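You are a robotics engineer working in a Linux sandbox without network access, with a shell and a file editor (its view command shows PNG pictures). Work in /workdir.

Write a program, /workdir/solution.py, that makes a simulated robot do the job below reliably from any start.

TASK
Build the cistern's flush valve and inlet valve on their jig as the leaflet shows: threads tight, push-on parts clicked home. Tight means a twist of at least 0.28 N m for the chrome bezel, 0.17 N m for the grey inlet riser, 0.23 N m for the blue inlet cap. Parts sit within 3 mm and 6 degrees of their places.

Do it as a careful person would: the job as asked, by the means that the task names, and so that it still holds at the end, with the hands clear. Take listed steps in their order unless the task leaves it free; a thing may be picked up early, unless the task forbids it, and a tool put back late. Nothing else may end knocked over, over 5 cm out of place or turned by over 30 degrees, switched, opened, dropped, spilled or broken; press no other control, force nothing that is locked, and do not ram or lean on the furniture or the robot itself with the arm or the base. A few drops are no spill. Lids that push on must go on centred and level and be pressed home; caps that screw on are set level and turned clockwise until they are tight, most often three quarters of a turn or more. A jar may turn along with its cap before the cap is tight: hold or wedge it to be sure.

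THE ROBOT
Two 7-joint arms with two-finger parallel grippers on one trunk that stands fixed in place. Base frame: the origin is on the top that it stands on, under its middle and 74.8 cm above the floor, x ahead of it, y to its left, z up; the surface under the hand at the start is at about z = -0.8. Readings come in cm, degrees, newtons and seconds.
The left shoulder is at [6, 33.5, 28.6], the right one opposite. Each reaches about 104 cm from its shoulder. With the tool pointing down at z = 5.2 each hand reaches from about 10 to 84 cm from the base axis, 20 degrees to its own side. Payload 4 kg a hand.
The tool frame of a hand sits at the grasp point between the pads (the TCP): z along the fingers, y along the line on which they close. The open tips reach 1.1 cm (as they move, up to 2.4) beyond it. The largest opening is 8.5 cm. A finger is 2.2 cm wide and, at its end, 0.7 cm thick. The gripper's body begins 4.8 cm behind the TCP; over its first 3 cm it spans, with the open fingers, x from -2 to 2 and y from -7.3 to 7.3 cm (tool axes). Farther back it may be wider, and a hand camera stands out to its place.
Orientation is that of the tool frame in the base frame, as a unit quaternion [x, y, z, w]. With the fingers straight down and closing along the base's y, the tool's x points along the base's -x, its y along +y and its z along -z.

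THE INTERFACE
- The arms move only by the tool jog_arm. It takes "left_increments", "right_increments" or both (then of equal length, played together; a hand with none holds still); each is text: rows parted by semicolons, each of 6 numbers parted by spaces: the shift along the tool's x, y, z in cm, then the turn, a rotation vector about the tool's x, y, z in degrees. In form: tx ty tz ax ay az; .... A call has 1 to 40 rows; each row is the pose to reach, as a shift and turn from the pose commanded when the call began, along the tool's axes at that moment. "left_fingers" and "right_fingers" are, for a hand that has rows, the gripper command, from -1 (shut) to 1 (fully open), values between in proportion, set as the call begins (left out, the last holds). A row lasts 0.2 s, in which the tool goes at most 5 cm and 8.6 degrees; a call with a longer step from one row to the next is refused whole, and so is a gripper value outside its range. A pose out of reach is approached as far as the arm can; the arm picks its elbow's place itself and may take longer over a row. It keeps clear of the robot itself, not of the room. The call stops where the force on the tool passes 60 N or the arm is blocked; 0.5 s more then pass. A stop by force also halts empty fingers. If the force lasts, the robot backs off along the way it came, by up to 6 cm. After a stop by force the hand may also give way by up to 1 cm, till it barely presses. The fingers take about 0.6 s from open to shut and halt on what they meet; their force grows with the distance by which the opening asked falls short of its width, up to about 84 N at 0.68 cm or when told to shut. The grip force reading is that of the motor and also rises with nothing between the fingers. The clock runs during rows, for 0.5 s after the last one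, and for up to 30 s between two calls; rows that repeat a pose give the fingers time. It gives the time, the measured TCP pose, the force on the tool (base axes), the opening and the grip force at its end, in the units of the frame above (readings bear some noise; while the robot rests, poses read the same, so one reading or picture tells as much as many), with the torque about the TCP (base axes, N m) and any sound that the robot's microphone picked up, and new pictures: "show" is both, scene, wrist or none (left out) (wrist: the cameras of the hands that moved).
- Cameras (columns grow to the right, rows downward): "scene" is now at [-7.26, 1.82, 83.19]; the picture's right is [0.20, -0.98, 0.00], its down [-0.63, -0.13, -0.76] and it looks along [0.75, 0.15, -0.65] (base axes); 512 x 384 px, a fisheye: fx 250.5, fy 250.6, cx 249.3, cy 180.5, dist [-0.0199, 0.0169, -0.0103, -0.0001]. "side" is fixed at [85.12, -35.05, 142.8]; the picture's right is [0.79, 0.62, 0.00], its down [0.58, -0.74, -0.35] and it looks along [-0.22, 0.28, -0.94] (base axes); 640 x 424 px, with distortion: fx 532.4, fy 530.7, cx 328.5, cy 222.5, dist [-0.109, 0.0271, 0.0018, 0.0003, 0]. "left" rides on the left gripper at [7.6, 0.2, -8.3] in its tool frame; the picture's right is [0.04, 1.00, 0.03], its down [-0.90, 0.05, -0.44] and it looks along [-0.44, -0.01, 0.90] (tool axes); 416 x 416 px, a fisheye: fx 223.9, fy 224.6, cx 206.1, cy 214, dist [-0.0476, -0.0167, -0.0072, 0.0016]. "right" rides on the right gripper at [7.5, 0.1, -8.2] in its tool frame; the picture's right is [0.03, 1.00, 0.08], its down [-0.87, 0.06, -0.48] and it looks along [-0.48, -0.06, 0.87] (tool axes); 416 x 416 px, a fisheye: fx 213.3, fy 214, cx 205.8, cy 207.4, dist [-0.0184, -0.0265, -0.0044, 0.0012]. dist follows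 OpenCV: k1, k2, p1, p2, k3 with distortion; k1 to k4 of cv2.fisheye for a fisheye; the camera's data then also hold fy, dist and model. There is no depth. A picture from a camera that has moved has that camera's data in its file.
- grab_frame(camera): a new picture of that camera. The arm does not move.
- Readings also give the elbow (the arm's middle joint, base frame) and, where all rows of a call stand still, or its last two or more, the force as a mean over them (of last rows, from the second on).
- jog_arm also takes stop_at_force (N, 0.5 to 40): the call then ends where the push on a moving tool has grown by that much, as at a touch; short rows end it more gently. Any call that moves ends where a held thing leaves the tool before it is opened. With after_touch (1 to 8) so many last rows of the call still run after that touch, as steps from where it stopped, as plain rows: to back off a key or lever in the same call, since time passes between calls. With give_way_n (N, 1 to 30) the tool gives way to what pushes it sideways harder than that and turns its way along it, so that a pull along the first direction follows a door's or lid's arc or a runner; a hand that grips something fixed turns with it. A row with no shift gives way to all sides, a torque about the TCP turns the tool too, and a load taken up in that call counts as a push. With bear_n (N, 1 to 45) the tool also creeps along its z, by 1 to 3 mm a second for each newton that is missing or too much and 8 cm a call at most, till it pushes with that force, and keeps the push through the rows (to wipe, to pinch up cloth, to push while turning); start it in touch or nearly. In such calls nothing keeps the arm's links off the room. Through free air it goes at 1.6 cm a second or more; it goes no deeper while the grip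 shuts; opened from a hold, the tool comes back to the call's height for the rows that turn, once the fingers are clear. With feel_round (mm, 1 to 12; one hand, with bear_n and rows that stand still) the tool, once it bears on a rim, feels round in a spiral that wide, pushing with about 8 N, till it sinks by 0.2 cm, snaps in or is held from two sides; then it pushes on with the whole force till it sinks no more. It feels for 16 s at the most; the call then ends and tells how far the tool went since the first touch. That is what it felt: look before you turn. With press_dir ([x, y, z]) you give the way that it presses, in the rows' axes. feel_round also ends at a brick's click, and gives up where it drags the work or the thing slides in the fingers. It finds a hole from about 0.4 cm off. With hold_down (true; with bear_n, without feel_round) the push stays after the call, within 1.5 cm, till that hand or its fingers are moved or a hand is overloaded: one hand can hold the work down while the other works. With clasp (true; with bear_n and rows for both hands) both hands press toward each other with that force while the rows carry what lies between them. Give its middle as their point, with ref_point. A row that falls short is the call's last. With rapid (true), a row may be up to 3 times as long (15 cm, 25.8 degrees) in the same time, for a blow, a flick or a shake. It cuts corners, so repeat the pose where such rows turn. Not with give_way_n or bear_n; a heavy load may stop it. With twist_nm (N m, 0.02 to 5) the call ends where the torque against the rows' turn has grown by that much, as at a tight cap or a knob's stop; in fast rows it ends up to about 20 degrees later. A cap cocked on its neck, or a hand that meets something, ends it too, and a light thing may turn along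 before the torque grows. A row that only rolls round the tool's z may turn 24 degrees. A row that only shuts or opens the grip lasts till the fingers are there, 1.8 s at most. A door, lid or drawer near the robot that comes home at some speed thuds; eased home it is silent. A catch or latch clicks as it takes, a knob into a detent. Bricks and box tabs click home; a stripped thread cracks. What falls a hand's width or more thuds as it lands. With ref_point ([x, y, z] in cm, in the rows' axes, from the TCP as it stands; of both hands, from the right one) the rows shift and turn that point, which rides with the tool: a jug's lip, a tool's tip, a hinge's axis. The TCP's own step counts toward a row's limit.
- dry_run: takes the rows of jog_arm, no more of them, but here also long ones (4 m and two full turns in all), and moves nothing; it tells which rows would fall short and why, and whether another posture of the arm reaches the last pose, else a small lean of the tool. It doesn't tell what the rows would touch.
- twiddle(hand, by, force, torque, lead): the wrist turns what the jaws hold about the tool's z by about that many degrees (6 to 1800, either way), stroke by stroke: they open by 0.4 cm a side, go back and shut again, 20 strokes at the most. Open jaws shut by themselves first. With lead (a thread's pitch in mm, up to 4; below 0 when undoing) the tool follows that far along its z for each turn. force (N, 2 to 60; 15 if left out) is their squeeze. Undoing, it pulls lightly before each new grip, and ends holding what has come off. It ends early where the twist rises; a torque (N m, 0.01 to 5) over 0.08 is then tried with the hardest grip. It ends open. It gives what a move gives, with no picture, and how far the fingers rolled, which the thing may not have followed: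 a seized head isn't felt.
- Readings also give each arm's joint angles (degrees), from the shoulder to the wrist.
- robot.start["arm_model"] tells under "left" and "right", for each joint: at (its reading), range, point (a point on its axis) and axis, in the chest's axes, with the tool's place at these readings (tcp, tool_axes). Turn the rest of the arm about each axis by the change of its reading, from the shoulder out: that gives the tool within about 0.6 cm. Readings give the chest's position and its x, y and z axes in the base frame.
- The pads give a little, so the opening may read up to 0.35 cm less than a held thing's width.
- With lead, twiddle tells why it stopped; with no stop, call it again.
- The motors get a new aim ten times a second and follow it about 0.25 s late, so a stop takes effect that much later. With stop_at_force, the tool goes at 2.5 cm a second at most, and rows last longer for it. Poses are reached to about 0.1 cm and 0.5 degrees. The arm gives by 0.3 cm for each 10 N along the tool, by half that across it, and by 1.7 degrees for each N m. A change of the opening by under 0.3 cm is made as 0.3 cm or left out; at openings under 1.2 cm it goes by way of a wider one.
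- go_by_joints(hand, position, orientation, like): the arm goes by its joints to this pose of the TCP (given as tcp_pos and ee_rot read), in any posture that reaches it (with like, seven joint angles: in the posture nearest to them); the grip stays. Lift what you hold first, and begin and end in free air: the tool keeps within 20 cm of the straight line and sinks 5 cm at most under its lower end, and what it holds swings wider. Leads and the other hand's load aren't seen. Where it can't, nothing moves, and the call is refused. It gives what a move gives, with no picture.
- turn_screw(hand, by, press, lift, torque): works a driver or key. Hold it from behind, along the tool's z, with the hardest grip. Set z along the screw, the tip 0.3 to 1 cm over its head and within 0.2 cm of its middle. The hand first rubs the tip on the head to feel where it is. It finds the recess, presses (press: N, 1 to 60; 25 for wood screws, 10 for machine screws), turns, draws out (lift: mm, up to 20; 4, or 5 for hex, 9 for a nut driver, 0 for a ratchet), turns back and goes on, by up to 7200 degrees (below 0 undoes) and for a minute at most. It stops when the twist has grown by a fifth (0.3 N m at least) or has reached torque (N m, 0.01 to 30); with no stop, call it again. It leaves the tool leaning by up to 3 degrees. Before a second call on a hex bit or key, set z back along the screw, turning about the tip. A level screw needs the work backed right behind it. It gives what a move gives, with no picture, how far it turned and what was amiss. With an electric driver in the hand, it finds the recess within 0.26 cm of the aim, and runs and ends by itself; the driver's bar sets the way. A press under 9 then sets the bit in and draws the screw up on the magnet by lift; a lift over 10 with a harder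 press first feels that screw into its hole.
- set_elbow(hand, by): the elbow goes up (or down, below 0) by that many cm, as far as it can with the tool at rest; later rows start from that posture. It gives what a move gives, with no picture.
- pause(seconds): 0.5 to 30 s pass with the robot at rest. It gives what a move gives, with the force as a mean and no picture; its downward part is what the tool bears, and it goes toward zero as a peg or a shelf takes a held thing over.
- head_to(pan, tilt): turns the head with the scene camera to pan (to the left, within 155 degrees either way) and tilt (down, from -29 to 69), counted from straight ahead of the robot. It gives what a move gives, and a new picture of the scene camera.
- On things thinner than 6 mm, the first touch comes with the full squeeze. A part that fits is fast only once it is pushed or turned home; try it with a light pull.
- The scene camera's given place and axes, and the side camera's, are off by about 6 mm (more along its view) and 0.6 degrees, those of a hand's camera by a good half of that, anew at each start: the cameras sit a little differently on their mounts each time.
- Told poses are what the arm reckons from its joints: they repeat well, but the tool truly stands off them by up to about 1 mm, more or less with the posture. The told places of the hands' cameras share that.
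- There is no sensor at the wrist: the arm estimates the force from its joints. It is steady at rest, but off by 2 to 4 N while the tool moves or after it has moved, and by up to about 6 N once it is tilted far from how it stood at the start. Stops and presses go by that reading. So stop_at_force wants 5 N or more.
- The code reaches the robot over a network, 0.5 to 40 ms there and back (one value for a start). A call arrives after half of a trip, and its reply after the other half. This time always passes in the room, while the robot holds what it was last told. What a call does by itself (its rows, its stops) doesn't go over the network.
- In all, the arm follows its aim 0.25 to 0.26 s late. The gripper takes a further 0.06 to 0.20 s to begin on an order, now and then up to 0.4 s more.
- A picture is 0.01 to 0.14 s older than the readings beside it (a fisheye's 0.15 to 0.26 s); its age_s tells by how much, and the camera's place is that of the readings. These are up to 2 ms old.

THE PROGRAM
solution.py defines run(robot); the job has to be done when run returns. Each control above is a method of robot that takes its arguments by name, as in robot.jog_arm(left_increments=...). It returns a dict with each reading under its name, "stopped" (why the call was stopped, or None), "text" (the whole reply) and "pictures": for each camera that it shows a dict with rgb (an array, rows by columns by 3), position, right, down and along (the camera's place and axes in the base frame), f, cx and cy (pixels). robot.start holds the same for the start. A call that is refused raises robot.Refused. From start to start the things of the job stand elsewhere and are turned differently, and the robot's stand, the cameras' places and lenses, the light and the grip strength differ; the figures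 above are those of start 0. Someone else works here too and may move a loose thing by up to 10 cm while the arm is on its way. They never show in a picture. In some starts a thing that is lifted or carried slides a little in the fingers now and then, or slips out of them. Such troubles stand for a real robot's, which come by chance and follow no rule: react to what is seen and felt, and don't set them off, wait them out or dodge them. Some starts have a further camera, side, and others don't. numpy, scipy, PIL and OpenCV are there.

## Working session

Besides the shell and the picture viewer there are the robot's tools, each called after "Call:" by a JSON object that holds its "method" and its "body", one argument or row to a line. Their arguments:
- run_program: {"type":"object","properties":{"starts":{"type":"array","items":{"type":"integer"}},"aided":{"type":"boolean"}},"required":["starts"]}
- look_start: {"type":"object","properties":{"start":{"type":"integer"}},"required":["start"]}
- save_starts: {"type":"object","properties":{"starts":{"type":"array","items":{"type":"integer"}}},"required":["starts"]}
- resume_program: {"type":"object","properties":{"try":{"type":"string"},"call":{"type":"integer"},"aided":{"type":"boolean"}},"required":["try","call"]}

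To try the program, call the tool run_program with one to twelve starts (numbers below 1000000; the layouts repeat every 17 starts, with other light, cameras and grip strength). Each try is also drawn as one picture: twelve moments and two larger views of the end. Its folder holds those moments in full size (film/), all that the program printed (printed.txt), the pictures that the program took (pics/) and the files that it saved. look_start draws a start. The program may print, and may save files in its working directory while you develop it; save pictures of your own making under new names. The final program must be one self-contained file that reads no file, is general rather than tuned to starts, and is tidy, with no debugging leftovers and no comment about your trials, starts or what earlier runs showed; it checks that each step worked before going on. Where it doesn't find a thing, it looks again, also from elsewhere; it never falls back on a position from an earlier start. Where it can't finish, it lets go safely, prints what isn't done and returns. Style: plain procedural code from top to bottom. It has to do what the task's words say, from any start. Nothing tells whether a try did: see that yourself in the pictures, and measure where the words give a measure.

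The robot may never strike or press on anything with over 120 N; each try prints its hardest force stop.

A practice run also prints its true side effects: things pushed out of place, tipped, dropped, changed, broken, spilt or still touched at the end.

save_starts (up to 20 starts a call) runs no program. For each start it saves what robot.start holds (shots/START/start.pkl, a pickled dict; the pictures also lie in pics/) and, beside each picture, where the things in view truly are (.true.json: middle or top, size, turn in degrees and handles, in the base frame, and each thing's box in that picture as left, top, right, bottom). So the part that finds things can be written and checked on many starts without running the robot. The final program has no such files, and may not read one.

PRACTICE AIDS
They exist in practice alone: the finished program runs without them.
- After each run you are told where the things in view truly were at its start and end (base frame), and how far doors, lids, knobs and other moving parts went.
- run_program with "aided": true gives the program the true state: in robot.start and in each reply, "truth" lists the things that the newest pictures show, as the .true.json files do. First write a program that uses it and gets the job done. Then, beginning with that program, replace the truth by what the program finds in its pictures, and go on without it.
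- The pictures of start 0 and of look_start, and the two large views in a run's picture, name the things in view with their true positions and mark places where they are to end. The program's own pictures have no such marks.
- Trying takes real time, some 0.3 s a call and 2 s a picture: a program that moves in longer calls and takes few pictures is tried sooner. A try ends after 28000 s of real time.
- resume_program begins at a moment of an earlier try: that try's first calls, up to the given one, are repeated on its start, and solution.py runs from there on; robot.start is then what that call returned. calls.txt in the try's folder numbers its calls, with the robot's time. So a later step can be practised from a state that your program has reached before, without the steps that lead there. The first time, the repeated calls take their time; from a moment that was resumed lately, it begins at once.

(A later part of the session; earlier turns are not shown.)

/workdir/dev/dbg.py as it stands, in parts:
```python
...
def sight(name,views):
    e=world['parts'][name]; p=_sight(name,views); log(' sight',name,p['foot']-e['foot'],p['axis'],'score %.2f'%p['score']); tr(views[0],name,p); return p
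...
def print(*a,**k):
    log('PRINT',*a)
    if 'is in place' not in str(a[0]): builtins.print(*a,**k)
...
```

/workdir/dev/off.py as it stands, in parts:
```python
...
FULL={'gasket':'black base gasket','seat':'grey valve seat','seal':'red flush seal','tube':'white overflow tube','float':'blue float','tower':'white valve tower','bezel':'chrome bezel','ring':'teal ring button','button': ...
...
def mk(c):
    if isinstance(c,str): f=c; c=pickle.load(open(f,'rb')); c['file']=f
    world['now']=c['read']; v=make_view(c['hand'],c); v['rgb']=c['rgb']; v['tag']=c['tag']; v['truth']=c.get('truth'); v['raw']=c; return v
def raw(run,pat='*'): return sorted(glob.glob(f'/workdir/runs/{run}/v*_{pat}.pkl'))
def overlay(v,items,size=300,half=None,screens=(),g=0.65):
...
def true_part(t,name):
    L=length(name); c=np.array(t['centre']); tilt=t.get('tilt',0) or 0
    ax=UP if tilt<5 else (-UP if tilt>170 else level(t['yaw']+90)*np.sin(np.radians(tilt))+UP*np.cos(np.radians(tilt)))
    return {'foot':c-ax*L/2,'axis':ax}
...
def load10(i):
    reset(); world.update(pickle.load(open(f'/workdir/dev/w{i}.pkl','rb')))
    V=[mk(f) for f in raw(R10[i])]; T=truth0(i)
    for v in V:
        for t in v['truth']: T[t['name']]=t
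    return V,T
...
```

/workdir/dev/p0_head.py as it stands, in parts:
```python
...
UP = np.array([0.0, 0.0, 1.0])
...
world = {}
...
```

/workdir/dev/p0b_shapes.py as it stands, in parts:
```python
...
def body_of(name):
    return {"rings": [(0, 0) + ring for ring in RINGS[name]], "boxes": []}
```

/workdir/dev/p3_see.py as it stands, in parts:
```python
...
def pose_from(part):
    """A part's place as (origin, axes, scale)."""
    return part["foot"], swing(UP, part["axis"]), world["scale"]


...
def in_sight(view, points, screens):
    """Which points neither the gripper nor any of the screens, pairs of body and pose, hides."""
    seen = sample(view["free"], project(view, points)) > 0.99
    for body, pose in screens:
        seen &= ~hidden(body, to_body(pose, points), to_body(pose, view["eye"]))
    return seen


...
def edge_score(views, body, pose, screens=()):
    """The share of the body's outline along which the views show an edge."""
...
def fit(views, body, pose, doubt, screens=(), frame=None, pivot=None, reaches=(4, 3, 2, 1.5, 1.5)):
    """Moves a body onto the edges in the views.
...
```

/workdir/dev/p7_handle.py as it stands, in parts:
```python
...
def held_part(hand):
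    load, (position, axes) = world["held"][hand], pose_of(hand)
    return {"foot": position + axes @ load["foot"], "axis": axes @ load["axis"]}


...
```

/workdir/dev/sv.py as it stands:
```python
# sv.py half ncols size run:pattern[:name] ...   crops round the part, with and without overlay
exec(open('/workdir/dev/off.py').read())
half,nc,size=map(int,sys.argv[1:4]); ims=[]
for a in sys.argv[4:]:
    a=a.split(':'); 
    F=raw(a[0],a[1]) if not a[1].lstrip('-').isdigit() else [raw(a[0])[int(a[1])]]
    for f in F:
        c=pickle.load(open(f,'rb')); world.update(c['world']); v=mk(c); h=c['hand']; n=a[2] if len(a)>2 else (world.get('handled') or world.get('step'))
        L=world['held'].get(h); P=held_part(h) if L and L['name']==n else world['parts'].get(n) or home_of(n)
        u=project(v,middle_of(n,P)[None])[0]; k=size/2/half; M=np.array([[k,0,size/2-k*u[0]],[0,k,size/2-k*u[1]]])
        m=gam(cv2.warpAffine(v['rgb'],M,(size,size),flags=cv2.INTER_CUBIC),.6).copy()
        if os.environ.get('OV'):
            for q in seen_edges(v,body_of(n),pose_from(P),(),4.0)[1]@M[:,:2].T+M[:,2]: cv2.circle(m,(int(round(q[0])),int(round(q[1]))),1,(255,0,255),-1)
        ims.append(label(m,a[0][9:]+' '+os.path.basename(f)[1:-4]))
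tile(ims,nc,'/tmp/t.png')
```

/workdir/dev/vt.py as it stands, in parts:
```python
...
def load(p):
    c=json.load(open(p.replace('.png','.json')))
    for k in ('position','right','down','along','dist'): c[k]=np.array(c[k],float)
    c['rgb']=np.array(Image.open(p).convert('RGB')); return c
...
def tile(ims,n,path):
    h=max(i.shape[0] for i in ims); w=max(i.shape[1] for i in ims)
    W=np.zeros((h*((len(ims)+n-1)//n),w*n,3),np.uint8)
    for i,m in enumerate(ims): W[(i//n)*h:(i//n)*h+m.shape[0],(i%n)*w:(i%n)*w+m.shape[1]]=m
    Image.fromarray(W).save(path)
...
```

```bash
cd /workdir/runs/026_start3; grep -v "^   " log.txt | cut -c1-170 | head -120
```

```text
 sight bezel [ 0.08  0.01 -0.01] [0. 0. 1.] score 0.70
  TRUTH bezel [25.2, 4.9, 0.8] tilt 0 yaw -18.0 [-0.3, 1.9] h0.07 err [ 0.11  0.06 -0.07]
 load bezel [-0.03  0.05  2.6 ] moved [-0.02  0.05 -0.01] [-0.04 -0.03  0.  ] score 0.60
  TRUTH bezel [25.2, 4.9, 0.8] tilt 0 yaw -18.0 [-0.3, 1.9] h0.07 err [ 0.14  0.04 -0.07]
 load bezel [-0.04  0.07  2.61] moved [-0.01  0.02  0.  ] [-0.09 -0.    0.  ] score 0.50
  TRUTH bezel [33.7, -2.7, 19.3] tilt 0 yaw -73.0 [18.2, 20.4] h18.77 err [ 0.1  -0.08 -0.02]
 home bezel [ 0.12  0.01 -0.  ] score 0.63
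 at_home bezel [ 0.06  0.03 -0.04] [ 0.32  0.65 57.  ] score 0.44
  TRUTH bezel [33.7, -2.8, 16.7] tilt 0 yaw -74.0 [15.6, 17.7] h16.14 err [ 0.16  0.08 -0.63]
 home bezel [ 0.03  0.06 -0.  ] score 0.58
  TRUTH bezel [33.7, -2.7, 16.1] tilt 0 yaw -180.0 [15.1, 17.2] h15.54 
DONE bezel ['snap', 'pop', 'snap'] t866
 sight ring [0.04 0.12 0.  ] [0. 0. 1.] score 0.87
  TRUTH ring [13.2, 8.8, 0.4] tilt 0 yaw 30.0 [-0.3, 1.2] h0.01 err [ 0.04  0.12 -0.01]
 load ring [0.04 0.02 2.88] moved [0.02 0.02 0.  ] [ 0. -0. -0.] score 0.12
  TRUTH ring [8.2, 6.2, 0.4] tilt 0 yaw 31.0 [-0.3, 1.2] h0.01 err [ 5.06  2.74 -0.01]
PRINT At the ring: the fingers do not hold the ring.
 at_home ring NO
  TRUTH ring [8.2, 6.2, 0.4] tilt 0 yaw 31.0 [-0.3, 1.2] h0.01 
 sight ring [ 0.11  0.01 -0.01] [0. 0. 1.] score 0.78
  TRUTH ring [8.2, 6.2, 0.4] tilt 0 yaw 31.0 [-0.3, 1.2] h0.01 err [ 0.16  0.02 -0.03]
 load ring [0.53 0.06 2.64] moved [-0.05  0.06 -0.  ] [ 0.13  0.   -0.06] score 0.63
  TRUTH ring [8.3, 6.1, 0.4] tilt 0 yaw 31.0 [-0.3, 1.2] h0.01 err [ 0.07  0.04 -0.01]
 load ring [0.53 0.03 2.64] moved [ 0.01 -0.03  0.  ] [ 0.06 -0.   -0.03] score 0.64
  TRUTH ring [16.9, 0.0, 2.4] tilt 0 yaw 66.0 [1.7, 3.2] h2.04 err [ 0.11  0.04 -0.02]
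 sight ring [-0.02  0.01 -0.  ] [0. 0. 1.] score 0.92
  TRUTH ring [16.9, -0.1, 0.4] tilt 0 yaw 66.0 [-0.3, 1.2] h0.01 err [ 0.08  0.11 -0.02]
 load ring [0.06 0.05 2.88] moved [ 0.03  0.05 -0.  ] [ 0.02  0.   -0.  ] score 0.71
  TRUTH ring [16.9, -0.1, 0.4] tilt 0 yaw 66.0 [-0.3, 1.2] h0.01 err [ 0.13  0.13 -0.02]
 load ring [0.06 0.06 2.88] moved [-0.    0.01  0.  ] [ 0.03 -0.01 -0.  ] score 0.62
  TRUTH ring [33.7, -2.8, 20.0] tilt 0 yaw 41.0 [19.2, 20.7] h19.83 err [ 0.1   0.02 -0.07]
 home ring [0.01 0.01 0.  ] score 0.67
 at_home ring [0.01 0.02 0.07] [-0.56  0.46 57.  ] score 0.69
  TRUTH ring [33.7, -2.7, 17.5] tilt 0 yaw 40.0 [16.8, 18.3] h17.30 err [ 0.1  -0.04 -0.08]
DONE ring [] t975
 home ring [0.04 0.03 0.  ] score 0.71
PRINT ring CLICKED ['snap']
  TRUTH ring [33.7, -2.7, 17.4] tilt 0 yaw 40.0 [16.7, 18.1] h17.20 
 sight button [-0.17 -0.01 -0.  ] [0. 0. 1.] score 0.70
  TRUTH button [30.0, -9.8, 2.9] tilt 0 yaw 168.0 [0.5, 5.4] h0.79 err [-0.06  0.05  0.01]
 load button [0.01 0.02 6.47] moved [0.02 0.02 0.  ] [ 0.   -0.01 -0.  ] score 0.57
  TRUTH button [30.0, -9.8, 3.0] tilt 0 yaw 168.0 [0.5, 5.4] h0.89 err [-0.03  0.03 -0.09]
 load button [ 0.04 -0.02  6.47] moved [ 0.03 -0.04  0.  ] [-0.01  0.01  0.  ] score 0.54
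  TRUTH button [33.9, -2.8, 22.6] tilt 0 yaw 104.0 [20.1, 25.1] h20.71 err [-0.05  0.02 -0.05]
 home button [-0.07  0.1   0.  ] score 0.60
 at_home button [-0.02  0.04  0.03] [-0.22  0.28 57.  ] score 0.56
  TRUTH button [33.8, -2.7, 16.6] tilt 0 yaw 104.0 [14.2, 19.1] h14.64 err [-0.03 -0.01  0.04]
DONE button ['snap'] t1047
 home button [-0.08  0.07 -0.  ] score 0.58
PRINT button catch open []
  TRUTH button [33.7, -2.7, 16.6] tilt 0 yaw 103.0 [14.2, 19.1] h14.64 
 sight riser [ 0.05 -0.1   0.  ] [0. 0. 1.] score 0.65
  TRUTH riser [44.3, -29.3, 8.2] tilt 0 yaw -90.0 [1.7, 14.7] h2.05 err [ 0.08 -0.06  0.04]
 load riser [ 0.07  0.03 12.81] moved [0.02 0.03 0.  ] [ 0.05  0.09 -0.  ] score 0.53
  TRUTH riser [44.3, -29.3, 8.2] tilt 1 yaw -90.0 [1.7, 14.8] h2.05 err [ 0.11 -0.1   0.04]
 load riser [ 0.04  0.04 12.81] moved [-0.03  0.01  0.  ] [ 0.12  0.08 -0.  ] score 0.47
  TRUTH riser [33.7, -12.1, 11.4] tilt 1 yaw -40.0 [4.9, 18.0] h5.28 err [ 0.15 -0.    0.04]
 home riser [ 0.05  0.03 -0.  ] score 0.57
 at_home riser [ 0.09 -0.04  0.02] [-0.15 -0.67 57.  ] score 0.51
  TRUTH riser [33.8, -12.2, 8.7] tilt 0 yaw -40.0 [2.2, 15.2] h2.55 err [ 0.09 -0.08 -0.53]
 home riser [ 0.1  -0.07  0.  ] score 0.54
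  TRUTH riser [33.8, -12.2, 8.2] tilt 0 yaw 90.0 [1.7, 14.7] h2.05 
DONE riser [] t1319
 sight cup [ 0.04  0.05 -0.03] [0. 0. 1.] score 0.72
  TRUTH cup [23.6, 31.7, 1.7] tilt 0 yaw -77.0 [-0.3, 3.6] h0.08 err [ 0.12  0.11 -0.12]
 load cup [0.03 0.04 3.55] moved [-0.01  0.04  0.  ] [-0.02  0.02 -0.  ] score 0.56
  TRUTH cup [23.6, 31.7, 1.7] tilt 0 yaw -76.0 [-0.3, 3.7] h0.08 err [ 0.15  0.09 -0.12]
 load cup [0.04 0.06 3.56] moved [0.01 0.02 0.01] [-0.02  0.02 -0.  ] score 0.60
  TRUTH cup [33.7, -12.2, 18.8] tilt 0 yaw -101.0 [16.8, 20.8] h17.37 err [ 0.14  0.03 -0.16]
 home cup [ 0.08 -0.03  0.  ] score 0.59
 at_home cup [-0.07 -0.16  0.03] [ 0.52  0.82 56.99] score 0.73
  TRUTH cup [33.7, -12.2, 10.0] tilt 0 yaw -101.0 [8.0, 12.0] h8.47 err [ 0.07 -0.09 -0.33]
DONE cup [] t1374
 home cup [ 0.   -0.11  0.  ] score 0.61
PRINT cup catch open []
  TRUTH cup [33.7, -12.2, 10.0] tilt 0 yaw -101.0 [8.0, 12.0] h8.47 
 sight filter [-0.01 -0.08 -0.  ] [0. 0. 1.] score 0.64
  TRUTH filter [53.5, -32.0, 1.3] tilt 0 yaw -53.0 [-0.3, 2.9] h0.02 err [ 0.05 -0.06 -0.03]
 load filter [-0.06  0.05  4.36] moved [-0.05  0.05 -0.  ] [ 0.    0.01 -0.  ] score 0.40
  TRUTH filter [53.5, -32.0, 1.3] tilt 0 yaw -53.0 [-0.3, 3.0] h0.02 err [ 0.05 -0.12 -0.03]
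 load filter [-0.05  0.09  4.36] moved [0.01 0.05 0.  ] [ 0.   -0.01  0.  ] score 0.52
  TRUTH filter [33.8, -12.1, 18.4] tilt 0 yaw -93.0 [16.7, 20.0] h17.31 err [ 0.06 -0.08 -0.08]
 home filter [-0.   -0.12  0.  ] score 0.61
 at_home filter [-0.02 -0.03  0.03] [-0.32  0.04 57.  ] score 0.62
  TRUTH filter [33.7, -12.2, 14.6] tilt 0 yaw -93.0 [13.0, 16.2] h13.47 err [ 0.08  0.01 -0.04]
DONE filter [] t1440
 home filter [-0.02 -0.05  0.  ] score 0.49
PRINT filter catch open []
  TRUTH filter [33.7, -12.2, 14.6] tilt 0 yaw -93.0 [13.0, 16.2] h13.47 
 sight diaphragm [-0.07  0.08 -0.  ] [0. 0. 1.] score 0.68
  TRUTH diaphragm [23.0, -16.4, 0.1] tilt 0 yaw 75.0 [-0.3, 0.6] h0.01 err [-0.01  0.13 -0.01]
 load diaphragm [0.04 0.   2.47] moved [0.01 0.   0.  ] [0. 0. 0.] score 0.35
  TRUTH diaphragm [23.0, -16.4, 0.1] tilt 0 yaw 75.0 [-0.3, 0.6] h0.01 err [0.01 0.12 0.04]
 load diaphragm [-0.35  0.01  3.06] moved [-0.39  0.    0.59] [-7.4   0.    0.47] score 0.34
  TRUTH diaphragm [33.9, -12.2, 18.6] tilt 0 yaw 115.0 [18.2, 19.1] h18.71 err [-0.31  0.4  -0.59]
 home diaphragm [-0.09 -0.    0.  ] score 0.44
 at_home diaphragm NO
  TRUTH diaphragm [45.0, -11.6, 0.6] tilt 90 yaw 157.0 [-0.7, 1.9] h0.52 
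PRINT At the diaphragm: it does not sit as it should.
 at_home diaphragm [-0.11 -0.05 -0.05] [ 0.1   0.39 57.  ] score 0.41
  TRUTH diaphragm [45.0, -11.6, 0.6] tilt 90 yaw 157.0 [-0.7, 1.9] h0.52 err [-11.29  -0.61  15.37]
 sight diaphragm [ 0.22 -0.08 -0.  ] [0.39 0.92 0.  ] score 0.57
  TRUTH diaphragm [45.0, -11.6, 0.6] tilt 90 yaw 157.0 [-0.7, 1.9] h0.52 err [ 0.09 -0.07  0.03]
 load diaphragm [-0.44  0.    1.92] moved [0.03 0.   0.  ] [ 0.   -0.    0.01] score 0.37
  TRUTH diaphragm [45.0, -11.7, 0.6] tilt 90 yaw 157.0 [-0.7, 1.9] h0.52 err [0.12 0.04 0.03]
 load diaphragm [-0.98  0.03  2.67] moved [-0.54  0.03  0.75] [-1.95 -0.   -5.99] score 0.44
  TRUTH diaphragm [16.9, -0.1, 2.6] tilt 90 yaw 165.0 [1.3, 3.9] h2.54 err [-0.09 -0.63 -0.55]
 sight diaphragm [ 0.34  1.48 -0.  ] [-0.22 -0.98  0.  ] score 0.65
  TRUTH diaphragm [17.1, 0.6, 0.6] tilt 90 yaw 165.0 [-0.7, 1.9] h0.52 err [0.03 0.02 0.03]
PRINT At the diaphragm: the diaphragm lies otherwise than it seemed.
 at_home diaphragm NO
  TRUTH diaphragm [17.1, 0.6, 0.6] tilt 90 yaw 165.0 [-0.7, 1.9] h0.52 
 sight diaphragm [ 0.06  0.11 -0.  ] [-0.23 -0.97  0.  ] score 0.62
  TRUTH diaphragm [17.1, 0.6, 0.6] tilt 90 yaw 165.0 [-0.7, 1.9] h0.52 err [0.11 0.11 0.03]
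 load diaphragm [0.41 0.05 1.69] moved [0.02 0.05 0.  ] [-0.01 -0.   -0.02] score 0.43
  TRUTH diaphragm [17.2, 0.6, 0.6] tilt 90 yaw 166.0 [-0.7, 1.9] h0.52 err [0.1  0.1  0.03]
 load diaphragm [0.38 0.03 1.69] moved [-0.03 -0.02 -0.  ] [-0.01  0.   -0.02] score 0.52
  TRUTH diaphragm [16.9, -0.2, 2.7] tilt 90 yaw 165.0 [1.3, 4.0] h2.64 err [ 0.09  0.16 -0.05]
 sight diaphragm [ 0.07  0.06 -0.  ] [-0.24 -0.97  0.  ] score 0.64
  TRUTH diaphragm [16.9, -0.1, 0.6] tilt 90 yaw 164.0 [-0.7, 1.9] h0.52 err [0.18 0.16 0.03]
```

```bash
cd /workdir/dev; export OMP_NUM_THREADS=1 OPENBLAS_NUM_THREADS=1; ls ../runs/026_start3/v0[2-5]*.pkl | xargs -n1 basename | tr '\n' ' '; OV=1 python3 sv.py 45 4 300 026_start3:44 026_start3:45 026_start3:46 026_start3:47:filter 026_start3:38 026_start3:39 026_start3:40 026_start3:41
```

```text
v020_pick-button.pkl v021_pick-button.pkl v022_putin-button.pkl v023_putin-button.pkl v024_goover-button.pkl v025_run-button.pkl v026_pick-riser.pkl v027_pick-riser.pkl v028_putin-riser.pkl v029_putin-riser.pkl v030_goover-riser.pkl v031_done-riser.pkl v032_pick-cup.pkl v033_pick-cup.pkl v034_putin-cup.pkl v035_putin-cup.pkl v036_goover-cup.pkl v037_run-cup.pkl v038_pick-filter.pkl v039_pick-filter.pkl v040_putin-filter.pkl v041_putin-filter.pkl v042_goover-filter.pkl v043_run-filter.pkl v044_pick-diaphragm.pkl v045_pick-diaphragm.pkl v046_putin-diaphragm.pkl v047_putin-diaphragm.pkl v048_closeups-diaphragm.pkl v049_closeups-diaphragm.pkl v050_closeups-diaphragm.pkl v051_pick-diaphragm.pkl v052_pick-diaphragm.pkl v053_setdown-diaphragm.pkl v054_pick-diaphragm.pkl v055_closeups-diaphragm.pkl v056_closeups-diaphragm.pkl v057_closeups-diaphragm.pkl v058_pick-diaphragm.pkl v059_pick-diaphragm.pkl 
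```

View /tmp/t.png

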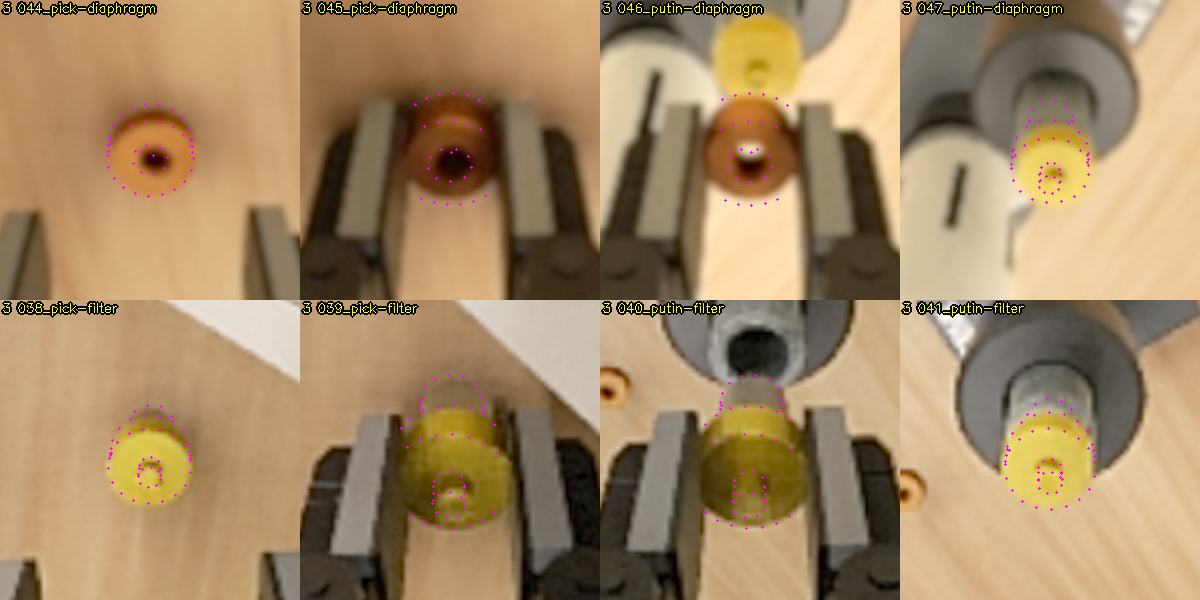

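```bash
cd /workdir/dev; export OMP_NUM_THREADS=1 OPENBLAS_NUM_THREADS=1; cat t_m.py; grep -n "diaphragm" ../runs/026_start3/log.txt | head -3 | cut -c1-60; awk 'NR>=905 && NR<=990' ../runs/026_start3/log.txt | grep -v go_joints | cut -c1-150 | head -5; n=$(grep -n "sight diaphragm" ../runs/026_start3/log.txt | head -1 | cut -d: -f1); sed -n "$n,$((n+62))p" ../runs/026_start3/log.txt | cut -c1-140; OV=1 python3 sv.py 110 4 300 026_start3:28:riser 026_start3:31:riser 026_start3:33 026_start3:35 026_start3:48:cup 026_start3:49:cup 026_start3:50:cup 026_start3:52
```

```text
exec(open('/workdir/dev/off.py').read())
runs=[os.path.basename(d) for p in sys.argv[1].split(',') for d in glob.glob('/workdir/runs/%s_*'%p)]
for name in sys.argv[2:]:
    items=[]
    for run in runs:
        F=raw(run)
        for i,f in enumerate(F):
            if 'pick-'+name not in f or not i or 'pick-' not in F[i-1]: continue
            c=pickle.load(open(f,'rb')); world.update(c['world']); h=c['hand']; L=world['held'].get(h)
            if not L or L['name']!=name or L['axis'][2]>-.99: continue
            v0=mk(F[i-1]); v=mk(c); P=held_part(h)
            pose=fit([v0,v],body_of(name),pose_from(P),(.1,.1,.1,0,0,0,0))
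            if edge_score([v],body_of(name),pose)>.25: items+=[(u,fit([u],body_of(name),pose,(.1,.1,0,0,0,0,0))) for u in (v0,v)]; print('%.2f'%(pose[0][2]-P['foot'][2]),end=' ')
    print(name,len(items)//2); 
    if items: circle_stats(items,body_of(name))
767: sight diaphragm [-0.07  0.08 -0.  ] [0. 0. 1.] score 0.
768:  TRUTH diaphragm [23.0, -16.4, 0.1] tilt 0 yaw 75.0 [-0
776: load diaphragm [0.04 0.   2.47] moved [0.01 0.   0.  ] 
   glide<set_down<transfer t1673 r [17.05  0.43  3.07]  F [-0.7  0.   2.6] Tz0.17 w 1.61 5.8 e[-3  0  0]  
   glide<lower<set_down t1674 r [17.05  0.44  2.36]  F [-1.4  0.6  5.1] Tz0.21 w 1.61 6.4 e[-3  1  9]  
   set_fingers<release<set_do t1675 r [17.06  0.45  2.26]  F [-1.4  0.4  2.7] Tz0.13 w 3.76 0.1 e[-2  2 -1]  
   release<set_down<transfer t1677 r [17.08  0.46  9.25]  F [-1.2 -0.8  0.6] Tz0.13 w 3.76 0.1 e[ 0  3 -2]  
   set_fingers<pick<transfer< t1681 r [17.08  0.47  9.22]  F [-1.2 -0.7  0.8] Tz0.14 w 3.76 0.1 e[ 0  4 -5]  
 sight diaphragm [-0.07  0.08 -0.  ] [0. 0. 1.] score 0.68
  TRUTH diaphragm [23.0, -16.4, 0.1] tilt 0 yaw 75.0 [-0.3, 0.6] h0.01 err [-0.01  0.13 -0.01]
   glide<pick<build_in t1481 l [ 23.01 -16.27   4.  ]  F [0.4 0.9 0.6] Tz-0.01 w 3.72 0.0 e[2 0 3]  
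   glide<lower<pick t1482 l [ 23.03 -16.27   2.14]  F [1.1 1.  0.3] Tz0.06 w 3.72 0.1 e[4 0 6]  
   creep<pick<build_in t1484 l [ 23.03 -16.29   1.99]  F [0.9 1.7 3. ] Tz0.00 w 3.72 0.8 e[ 4 -2  6]  
   creep<pick<build_in t1485 l [ 23.03 -16.29   1.99]  F [1.3 1.  4.1] Tz0.02 w 3.72 0.2 e[ 4 -2 21]  
   glide<pick<build_in t1485 l [ 23.   -16.24   2.08]  F [1.  0.7 0.1] Tz-0.03 w 3.72 0.0 e[ 1  3 -5]  
   set_fingers<pick<build_in< t1486 l [ 23.03 -16.25   2.16]  F [1.3 0.3 1.9] Tz-0.01 w 1.72 5.7 e[4 2 3]  
   wait<look<pick<build_in<pe t1488 l [ 23.02 -16.24   2.16]  F [1.4 0.2 2.2] Tz-0.01 w 1.72 4.9 e[3 3 3]  
 load diaphragm [0.04 0.   2.47] moved [0.01 0.   0.  ] [0. 0. 0.] score 0.35
  TRUTH diaphragm [23.0, -16.4, 0.1] tilt 0 yaw 75.0 [-0.3, 0.6] h0.01 err [0.01 0.12 0.04]
   pick<build_in<persist t1489 l [ 23.01 -16.21   6.03]  F [ 0.5  1.3 -1.7] Tz-0.20 w 1.72 5.2 e[2 6 0]  
   go_joints<route<travel<put t1491 l [ 23.08 -16.25  23.97] d[-10.75  -4.14   5.93] F [-0.1  2.   0.9] Tz-0.23 w 1.72 5.3 e[ 3 -4 -3]  
   go_joints<route<travel<put t1493 l [ 33.86 -12.1   23.94] d[0.05 0.02 5.9 ] F [-0.5  1.5  0.9] Tz-0.16 w 1.72 5.0 e[ 6  2 -6]  
   go_joints<route<travel<put t1494 l [ 33.8  -12.15  20.59] d[ 0.   -0.03  2.55] F [-1.3  3.1  1.5] Tz-0.09 w 1.72 5.7 e[ 0 -3 -4]  
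   wait<look<put_in<build_in< t1495 l [ 33.8  -12.15  20.63] d[ 0.   -0.03  2.59] F [-1.3  3.1  1.3] Tz-0.10 w 1.72 4.9 e[ 0 -3  0]  
 load diaphragm [-0.35  0.01  3.06] moved [-0.39  0.    0.59] [-7.4   0.    0.47] score 0.34
  TRUTH diaphragm [33.9, -12.2, 18.6] tilt 0 yaw 115.0 [18.2, 19.1] h18.71 err [-0.31  0.4  -0.59]
 home diaphragm [-0.09 -0.    0.  ] score 0.44
   glide<insert<put_in t1496 l [ 34.15 -12.82  19.53] d[-0.05 -0.02  0.97] F [-1.4  1.7  0.9] Tz-0.10 w 1.72 4.9 e[ 5 -2 -2]  
   glide<insert<put_in t1497 l [ 34.12 -12.82  19.53] d[-0.07 -0.02  0.97] F [-1.2  1.7  0.6] Tz-0.10 w 1.72 4.9 e[ 2 -2 -2]  
   creep<<genexpr><insert t1498 l [ 34.11 -12.84  19.36] d[-0.08 -0.04  0.8 ] F [-1.   1.6  0.5] Tz-0.14 w 1.72 5.7 e[ 1 -4 -4]  
   creep<<genexpr><insert t1498 l [ 34.11 -12.83  19.22] d[-0.08 -0.03  0.66] F [-1.   1.8  0.8] Tz-0.09 w 1.72 5.3 e[ 1 -3 -3]  
   creep<<genexpr><insert t1499 l [ 34.1  -12.81  19.03] d[-0.09 -0.01  0.47] F [-1.   1.9  1. ] Tz-0.08 w 1.72 5.0 e[ 0 -1 -7]  
   creep<<genexpr><insert t1500 l [ 34.1  -12.79  18.89] d[-0.09  0.01  0.33] F [-0.7  2.   1.1] Tz-0.13 w 1.72 4.8 e[ 0  1 -6]  
   creep<<genexpr><insert t1500 l [ 34.09 -12.79  18.79] d[-0.1   0.01  0.23] F [-0.8  2.3  1.6] Tz-0.14 w 1.72 5.2 e[-1  1 -1]  
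   creep<<genexpr><insert t1501 l [ 34.12 -12.8   18.63] d[-0.07 -0.    0.07] F [-0.5  1.7  1.6] Tz-0.17 w 1.72 5.3 e[ 2  0 -2]  
   creep<<genexpr><insert t1502 l [ 34.13 -12.82  18.62] d[-0.06 -0.02  0.06] F [-0.9  2.5  5. ] Tz-0.16 w 1.72 5.3 e[ 3 -2 12]  
   creep<<genexpr><insert t1503 l [ 34.13 -12.84  18.6 ] d[-0.06 -0.04  0.04] F [-1.1  2.4  6. ] Tz-0.17 w 1.72 5.6 e[ 3 -4 25]  
   back_off<put_in<build_in t1504 l [ 34.1  -12.77  18.6 ] d[-0.09  0.03  0.04] F [-0.4  1.8  2. ] Tz-0.16 w 1.72 5.3 e[0 3 0]  
   set_fingers<release<put_in t1505 l [ 34.1  -12.77  18.59]  F [-0.4  1.6  1.4] Tz-0.18 w 3.81 0.0 e[ 0  0 -1]  HEARD thud
   release<put_in<build_in t1506 l [ 34.07 -12.76  23.01]  F [-0.7  0.2  0. ] Tz-0.24 w 3.81 0.0 e[-3  1 -9]  
   set_fingers<put_in<build_i t1507 l [ 34.07 -12.77  23.01]  F [-0.8  0.2  0.1] Tz-0.24 w 8.51 0.1 e[-3  0 -9]  
   wait<look<put_in<build_in< t1508 l [ 34.07 -12.77  23.01]  F [-0.8  0.2  0.1] Tz-0.24 w 8.51 0.0 e[-3  0 -9]  
 at_home diaphragm NO
  TRUTH diaphragm [45.0, -11.6, 0.6] tilt 90 yaw 157.0 [-0.7, 1.9] h0.52 
PRINT At the diaphragm: it does not sit as it should.
   back_off<draw_back<recover t1509 l [ 34.07 -12.77  23.01]  F [-0.8  0.2  0.2] Tz-0.24 w 8.51 0.0 e[-3  0  0]  
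   set_fingers<look_around<fi t1510 l [ 34.07 -12.77  23.01]  F [-0.8  0.1  0.2] Tz-0.24 w 8.51 0.1 e[0 0 0]  
   set_fingers<look_around<fi t1511 r [ 42.37 -23.13  66.08]  F [-1.2 -0.6  1.3] Tz-0.02 w 8.51 0.1 e[-1  1  0]  
   go_joints<route<travel<clo t1518 l [ 39.06 -11.03  17.95]  F [ 0.   1.6 -0.6] Tz-0.10 w 8.51 0.0 e[-2  0 -5]  
   go_joints<route<travel<clo t1519 l [ 39.04 -11.02  14.65]  F [1.1 1.7 0.3] Tz-0.09 w 8.51 0.1 e[-4  1 -3]  
   wait<look<close_ups<look_a t1520 l [ 39.03 -11.02  14.67]  F [1.  1.9 0.3] Tz-0.09 w 8.51 0.0 e[-5  1 -1]  
   go_joints<route<travel<clo t1522 l [ 39.12 -10.92  23.97]  F [-0.6  2.3 -0.2] Tz-0.10 w 8.51 0.1 e[ 2  7 -3]  
   go_joints<route<travel<clo t1526 l [34.7  -8.96 23.99]  F [ 0.2  2.1 -0.6] Tz-0.20 w 8.51 0.0 e[ 0 -2  0]  
   go_joints<route<travel<clo t1529 l [29.1  -4.54 24.05]  F [ 0.   3.2 -1.3] Tz-0.20 w 8.51 0.0 e[ 3  1 -3]  
   wait<look<close_ups<look_a t1530 l [29.11 -4.54 24.04]  F [-0.1  3.2 -1.2] Tz-0.19 w 8.51 0.1 e[ 4  1 -4]  
   go_joints<route<travel<clo t1534 l [ 30.23 -11.4   21.31]  F [-0.9  2.4 -0.3] Tz-0.25 w 8.51 0.1 e[-1  1 -3]  
   go_joints<route<travel<clo t1538 l [ 30.28 -16.39  17.89]  F [-0.6  2.9  0.7] Tz-0.24 w 8.51 0.1 e[ -4   3 -11]  
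   go_joints<route<travel<clo t1539 l [ 30.32 -16.43  14.6 ]  F [-1.9  3.2 -0.8] Tz-0.26 w 8.51 0.1 e[ 0 -1 -8]  
   wait<look<close_ups<look_a t1540 l [ 30.33 -16.42  14.62]  F [-1.9  3.2 -1. ] Tz-0.27 w 8.51 0.1 e[ 1  0 -6]  
 at_home diaphragm [-0.11 -0.05 -0.05] [ 0.1   0.39 57.  ] score 0.41
  TRUTH diaphragm [45.0, -11.6, 0.6] tilt 90 yaw 157.0 [-0.7, 1.9] h0.52 err [-11.29  -0.61  15.37]
   set_fingers<pick<transfer< t1550 r [ 42.37 -23.13  66.08]  F [-1.2 -0.5  1.3] Tz-0.01 w 3.76 0.0 e[-1  1  0]  
   go_joints<route<park<trave t1552 l [25.89 -7.48 42.01]  F [-1.3  3.2  1.6] Tz-0.26 w 8.51 0.1 e[-5 -2  1]  
   go_joints<route<park<trave t1556 l [39.53  5.86 53.64]  F [-1.1  4.5 -0.6] Tz-0.27 w 8.51 0.0 e[0 2 0]  
   go_joints<route<park<trave t1560 l [42.32 23.15 66.05]  F [-0.6  4.  -1.7] Tz-0.29 w 8.51 0.0 e[-6  1 -3]  
   go_joints<route<travel<pic t1563 r [ 45.01 -11.2    7.25]  F [-0.5 -0.8  1.7] Tz0.15 w 3.76 0.2 e[-10   1  -1]  
   wait<look<pick<transfer<pu t1564 r [ 45.1  -11.2    7.27]  F [-0.5 -0.8  1.7] Tz0.16 w 3.76 0.2 e[-1  1  1]  
 sight diaphragm [ 0.22 -0.08 -0.  ] [0.39 0.92 0.  ] score 0.57
  TRUTH diaphragm [45.0, -11.6, 0.6] tilt 90 yaw 157.0 [-0.7, 1.9] h0.52 err [ 0.09 -0.07  0.03]
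   glide<pick<transfer t1565 r [ 45.22 -11.27   5.26]  F [-1.3 -1.2  2. ] Tz-0.18 w 3.76 0.1 e[-5  0  0]  
   glide<lower<pick t1567 r [ 45.31 -11.3    2.25]  F [-1.  -1.8  4.3] Tz-0.08 w 3.76 0.1 e[ 4 -3 -3]  
```

View /tmp/t.png

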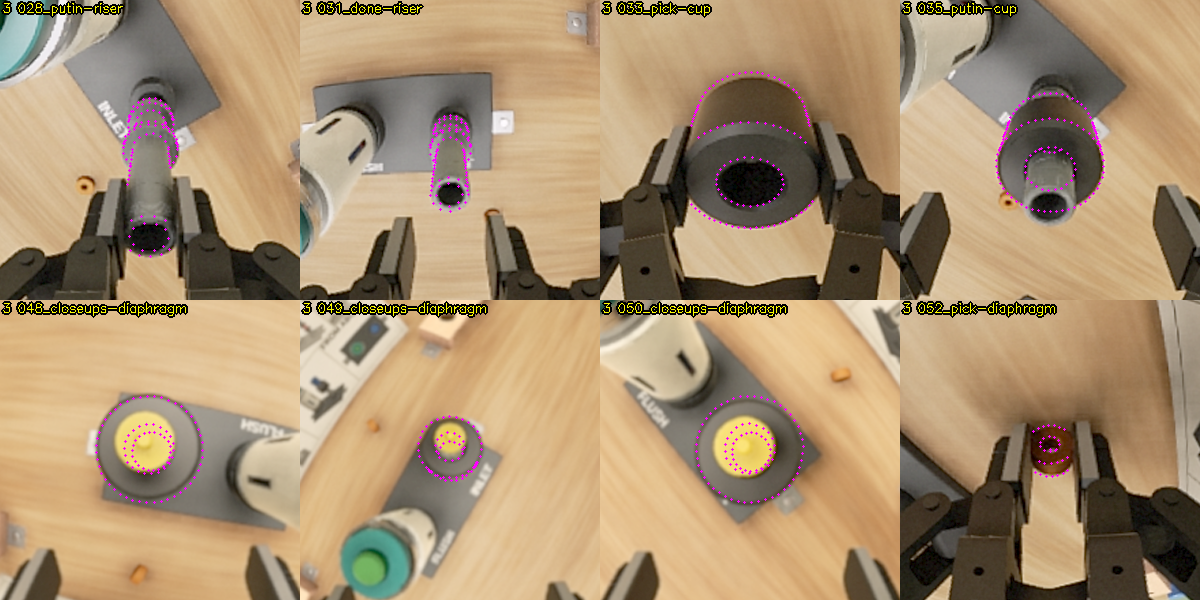

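```bash
cd /workdir/dev; export OMP_NUM_THREADS=1 OPENBLAS_NUM_THREADS=1; python3 t_m.py 026 diaphragm cup filter riser ring button; cat > /tmp/t1.py <<'EOF'
exec(open('/workdir/dev/off.py').read())
F=raw('026_start3')
for idx in ([44],[45],[46],[51,54,58],[52,53,59]):
    items=[]
    for i in idx:
        c=pickle.load(open(F[i],'rb')); world.update(c['world']); v=mk(c); h=c['hand']
        P=held_part(h) if h in world['held'] else world['parts']['diaphragm']
        if h not in world['held']: P=sight('diaphragm',[v])
        items.append((v,pose_from(P)))
    best=[]
    for ro in (0.8,0.85,.9,.95,1.0):
        for ri in (0.25,.3,.35,.4):
            for H in (0.6,.7,.8,.9):
                b={'rings':[(0,0,0,H,ri,ro)],'boxes':[]}
                best.append((round(np.mean([edge_score([v],b,fit([v],b,p,(.1,.1,.02,0,0,0,0))) for v,p in items]),2),ro,ri,H))
    print(idx,[tuple(map(float,b)) for b in sorted(best)[::-1][:5]])
EOF
python3 /tmp/t1.py; python3 - <<'EOF'
import json,glob
for f in sorted(glob.glob('/workdir/shots/[1-6]/pics/*scene.true.json'))[:4]:
    T=json.load(open(f)); T=T if isinstance(T,list) else T.get('things',T)
    for t in T:
        if any(k in t['name'] for k in('diaph','cup','riser','filter')): print(t['name'][-9:],t.get('size'),t.get('foot_top_z'),end='; ')
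    print()
EOF
```

```text
-0.02 diaphragm 1
  z0.00 r1.00: [0.01 0.07] t0.3;  z0.90 r0.40: [-0.03 -0.02] t0.3;  z0.90 r1.00: [-0.02 -0.12] t0.3;  sides [(1.0, -0.03)]
-0.04 cup 1
  z0.00 r2.60: [-0.08  0.15] t0.3;  z4.00 r1.20: [-0.02  0.04] t0.2;  z4.00 r2.60: [-0.01 -0.02] t0.4;  sides [(2.6, -0.04)]
0.01 filter 1
  z0.00 r0.62: [0.   0.06] t0.2;  z1.80 r1.00: [-0.02 -0.02] t0.2;  z2.70 r1.00: [ 0.   -0.01] t0.4;  z3.30 r0.26: [ 0.06 -0.04] t0.3;  sides [(0.62, 0.07), (1.0, -0.01), (0.26, 0.01)]
-0.03 riser 1
  z1.20 r1.52: [0.01 0.  ] t0.3;  z2.20 r1.00: [-0.01  0.02] t0.2;  z2.20 r1.52: [-0.  0.] t0.2;  z5.60 r1.52: [ 0.03 -0.  ] t0.2;  z6.10 r1.00: [-0.03  0.05] t0.2;  z6.10 r1.52: [0.06 0.1 ] t0.2;  z13.20 r0.70: [0.04 0.02] t0.4;  z13.20 r1.00: [0.01 0.01] t0.3;  sides [(1.52, 0.07), (1.0, 0.0), (1.52, 0.07), (1.0, -0.02)]
-0.03 ring 1
  z0.00 r1.07: [0.05 0.06] t0.1;  z0.00 r2.25: [-0.    0.15] t0.3;  z1.50 r1.07: [ 0.01 -0.  ] t0.4;  z1.50 r2.25: [ 0.01 -0.  ] t0.4;  sides [(2.25, -0.01)]
-0.05 button 1
  z2.50 r1.00: [-0.03  0.08] t0.5;  z4.80 r1.00: [-0.02 -0.01] t0.3;  z5.00 r0.82: [-0.  0.] t0.3;  sides [(0.32, 0.05), (1.0, -0.01), (0.82, 0.03)]
[44] [(0.69, 0.95, 0.3, 0.9), (0.68, 1.0, 0.3, 0.9), (0.68, 1.0, 0.3, 0.8), (0.68, 0.95, 0.35, 0.9), (0.67, 1.0, 0.4, 0.8)]
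[45] [(0.56, 0.9, 0.35, 0.9), (0.55, 1.0, 0.3, 0.7), (0.53, 1.0, 0.3, 0.8), (0.53, 0.95, 0.35, 0.9), (0.52, 1.0, 0.25, 0.7)]
[46] [(0.58, 0.85, 0.3, 0.9), (0.56, 0.85, 0.25, 0.9), (0.55, 0.9, 0.3, 0.9), (0.54, 0.9, 0.25, 0.9), (0.53, 0.85, 0.35, 0.9)]
[51, 54, 58] [(0.75, 1.0, 0.4, 0.8), (0.74, 1.0, 0.35, 0.8), (0.74, 1.0, 0.3, 0.8), (0.73, 1.0, 0.4, 0.7), (0.73, 1.0, 0.35, 0.7)]
[52, 53, 59] [(0.56, 1.0, 0.35, 0.7), (0.54, 0.9, 0.3, 0.9), (0.53, 1.0, 0.3, 0.7), (0.52, 1.0, 0.3, 0.8), (0.52, 0.95, 0.3, 0.9)]
float cup [4.9, 4.9, 3.7] [-0.8, 2.9]; et filter [1.9, 1.9, 3.1] [-0.8, 2.3]; diaphragm [1.9, 1.9, 0.8] [-0.8, 0.0]; let riser [3.0, 3.0, 12.3] [1.1, 13.4]; 
float cup [5.2, 5.2, 4.0] [-0.6, 3.4]; et filter [2.0, 2.0, 3.3] [-0.6, 2.7]; diaphragm [2.0, 2.0, 0.9] [-0.6, 0.3]; let riser [3.2, 3.2, 13.1] [1.4, 14.5]; 
float cup [5.1, 5.1, 4.0] [-0.3, 3.6]; et filter [2.0, 2.0, 3.3] [-0.3, 2.9]; diaphragm [2.0, 2.0, 0.9] [-0.3, 0.6]; let riser [3.2, 3.2, 13.1] [1.7, 14.7]; 
float cup [5.2, 5.2, 4.0] [-0.3, 3.7]; et filter [2.0, 2.0, 3.3] [-0.3, 3.0]; diaphragm [2.0, 2.0, 0.9] [-0.3, 0.6]; let riser [3.2, 3.2, 13.1] [1.7, 14.8]; 
```

```bash
cd /workdir/dev; export OMP_NUM_THREADS=1 OPENBLAS_NUM_THREADS=1; L=../runs/026_start3/log.txt; n=$(grep -n "DONE cup" $L | cut -d: -f1); sed -n "$((n-14)),$((n+32))p" $L | cut -c1-130 | grep -v "go_joints\|wait"; grep -n "screw" $L | grep -B3 -A1 "set_fingers" | awk 'NR>0' | tail -9 | cut -c1-140; cat > /tmp/t2.py <<'EOF'
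exec(open('/workdir/dev/off.py').read())
ims=[]
for i in (1,2,4,5,7,8):
    V,T=load10(i); P=true_part(T[FULL['riser']],'riser'); m=P['foot']+6*UP
    V=[v for v in V if in_sight(v,m[None],())[0]]
    v=max(V,key=lambda v:np.linalg.norm((v['eye']-m)[:2])/np.linalg.norm(v['eye']-m)**2)
    ims.append(overlay(v,[(body_of('riser'),fit([v],body_of('riser'),pose_from(P),(.1,.1,0,0,0,0,0)))],300))
tile(ims[:4],4,'/tmp/t.png')
EOF
python3 /tmp/t2.py
```

```text
   creep<<genexpr><insert t1364 r [ 33.85 -12.19  11.95] d[ 0.08 -0.05  0.73] F [0.2 0.1 4.1] Tz0.11 w 5.13 72.0 e[ 1 -2  3]  
   creep<<genexpr><insert t1365 r [ 33.85 -12.19  11.84] d[ 0.08 -0.05  0.62] F [0.2 0.1 4. ] Tz-0.04 w 5.13 72.3 e[ 1 -2  7]  
   creep<<genexpr><insert t1365 r [ 33.76 -12.2   11.58] d[-0.01 -0.06  0.36] F [0.4 0.4 4. ] Tz0.07 w 5.13 72.2 e[-8 -3 -4]  
   creep<<genexpr><insert t1366 r [ 33.79 -12.2   11.45] d[ 0.02 -0.06  0.23] F [0.5 0.7 3.6] Tz0.09 w 5.13 73.0 e[-5 -3 -2]  
   creep<<genexpr><insert t1367 r [ 33.82 -12.18  11.43] d[ 0.05 -0.04  0.21] F [0.2 0.4 6.5] Tz0.06 w 5.13 72.3 e[-2 -1 11]  
   creep<<genexpr><insert t1368 r [ 33.82 -12.18  11.43] d[ 0.05 -0.04  0.21] F [-0.3 -0.2  9.1] Tz0.07 w 5.13 72.5 e[-2 -1 26]  
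   back_off<put_in<build_in t1368 r [ 33.81 -12.19  11.43] d[ 0.04 -0.05  0.21] F [0.3 0.5 4.2] Tz0.06 w 5.13 72.9 e[-3 -2  0]  
   set_fingers<release<put_in t1370 r [ 33.81 -12.19  11.43]  F [0.4 0.6 3.8] Tz0.07 w 6.95 0.1 e[0 0 0]  
   release<put_in<build_in t1371 r [ 33.81 -12.21  15.99]  F [-0.1 -0.3 -0.3] Tz0.01 w 6.95 0.1 e[ 0 -2  6]  
   set_fingers<put_in<build_i t1372 r [ 33.82 -12.17  15.95]  F [-0.3 -0.1  0.4] Tz-0.01 w 8.51 0.0 e[1 2 2]  
 at_home cup [-0.07 -0.16  0.03] [ 0.52  0.82 56.99] score 0.73
  TRUTH cup [33.7, -12.2, 10.0] tilt 0 yaw -101.0 [8.0, 12.0] h8.47 err [ 0.07 -0.09 -0.33]
   back_off<draw_back<put_in t1374 r [ 33.81 -12.2   20.26]  F [ 0.1 -0.3  1.2] Tz0.08 w 8.51 0.0 e[ 0 -1  3]  
DONE cup [] t1374
   set_fingers<go_over<press t1375 r [ 33.81 -12.19  20.23]  F [ 0.  -0.3  1. ] Tz0.08 w 8.51 0.1 e[ 0  1 -3]  
 home cup [ 0.   -0.11  0.  ] score 0.61
   glide<press t1380 r [ 33.83 -12.31  16.02]  F [-0.3  1.1  2.3] Tz0.07 w 3.17 0.5 e[ 1 -4  5]  
   glide<press t1380 r [ 33.77 -12.29  14.59]  F [-0.9  0.   2.2] Tz0.08 w 3.17 0.0 e[-5 -2  2]  
   creep<press t1381 r [ 33.8  -12.29  14.41]  F [-0.9 -0.1  2.5] Tz0.10 w 3.17 0.1 e[-2 -2 -1]  
   creep<press t1382 r [ 33.82 -12.27  14.36]  F [-0.7  0.3  3.7] Tz0.06 w 3.17 0.1 e[0 0 9]  
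   creep<press t1382 r [ 33.83 -12.27  14.36]  F [-1.6 -0.3  7.3] Tz0.04 w 3.17 0.2 e[ 1  0 24]  
   press t1383 r [ 33.86 -12.27  14.36]  F [-1.8 -1.1 14.4] Tz0.06 w 3.17 0.1 e[ 7  0 46]  
   press t1384 r [ 33.85 -12.26  14.36]  F [-2.4 -1.8 18.8] Tz0.05 w 3.17 1.7 e[11  3 68]  
   press t1385 r [ 33.85 -12.26  14.36]  F [-1.3 -2.2 22.6] Tz0.26 w 3.19 2.3 e[16  7 90]  
   press t1385 r [ 33.87 -12.28  14.35]  F [-2.7 -1.1 27. ] Tz0.22 w 3.19 3.1 e[ 21  10 111]  
   press t1386 r [ 33.86 -12.27  14.35]  F [-2.2 -2.2 31.4] Tz0.17 w 3.19 3.2 e[ 27  12 133]  
   press t1387 r [ 33.85 -12.28  14.35]  F [-1.9 -0.9 35.4] Tz0.11 w 3.19 4.1 e[ 32  16 155]  
   press t1388 r [ 33.85 -12.25  14.35]  F [-3.4 -1.8 40.2] Tz0.09 w 3.23 5.6 e[ 36  19 177]  
   press t1388 r [ 33.85 -12.26  14.34]  F [-2.9 -2.3 46.3] Tz0.06 w 3.23 6.6 e[ 44  23 198]  
   press t1389 r [ 33.82 -12.25  14.34]  F [-2.6 -2.2 50.5] Tz0.05 w 3.23 8.0 e[ 47  29 220]  
   press t1390 r [ 33.9  -12.29  14.34]  F [-2.8 -2.1 54.3] Tz0.18 w 3.28 8.3 e[ 59  31 242]  
   press t1391 r [ 33.83 -12.26  14.36]  F [-3.3 -1.5 58.8] Tz0.01 w 3.08 8.6 e[ 61  37 266]  
   glide<press t1393 r [ 33.69 -12.3   14.39]  F [-0.4  0.5  1.4] Tz0.05 w 3.08 0.1 e[0 0 0] the held thing left the tool; the com
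   glide<glide t1393 r [ 33.84 -12.27  14.78]  F [-1.7  0.3  0.6] Tz-0.11 w 3.28 0.2 e[2 0 1]  
   back_off<draw_back<press t1394 r [ 33.79 -12.31  17.52]  F [ 0.5 -0.4  0. ] Tz-0.03 w 3.28 0.0 e[-3 -4  5]  
PRINT cup catch open []
   set_fingers<_run_code t1396 r [ 33.83 -12.33  17.47]  F [0.5 0.  1.2] Tz-0.01 w 8.51 0.0 e[ 4 -2 -5]  
  TRUTH cup [33.7, -12.2, 10.0] tilt 0 yaw -101.0 [8.0, 12.0] h8.47 
   set_fingers<pick<build_in< t1398 r [ 33.83 -12.33  17.47]  F [0.5 0.1 1.2] Tz-0.01 w 3.76 0.2 e[ 4 -2 -5]  
575:   go_joints<screw<fasten<fas t1304 r [ 33.79 -12.14  14.67]  F [-1.1  0.7  1.6] Tz0.11 w 2.99 0.0 e[-2  2 -5]  
576:   set_fingers<screw<fasten<f t1305 r [ 33.81 -12.15  14.68]  F [-0.3  0.   1.9] Tz0.13 w 2.05 76.7 e[ 0  1 -4]  
577:   screw<fasten<fasten t1306 r [ 33.83 -12.14  14.67]  F [-5.3 -3.7 25.6] Tz0.10 w 2.05 76.4 e[  2   2 105]  
--
582:   go_joints<screw<fasten<fas t1312 r [ 33.84 -12.17  14.65]  F [-4.6 -5.7 25.7] Tz0.59 w 2.05 76.6 e[  3  -1 103]  
583:   go_joints<screw<fasten<fas t1313 r [ 33.95 -12.18  14.65]  F [-2.4 -5.5 24.3] Tz1.58 w 2.09 76.6 e[ 14  -2 103]  
584:   screw<fasten<fasten t1314 r [ 33.95 -12.18  14.65]  F [ 1.5 -4.1  5.6] Tz1.56 w 2.09 77.3 e[14 -2 23]  
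585:   set_fingers<screw<fasten<f t1316 r [ 33.95 -12.18  14.65]  F [-1.3 -0.8  1. ] Tz0.19 w 2.99 0.0 e[14 -2 23]  
586:   back_off<draw_back<screw t1318 r [ 33.78 -12.15  20.63]  F [-0.7 -0.6  0.9] Tz0.03 w 2.99 0.0 e[-3  1  2]  
```

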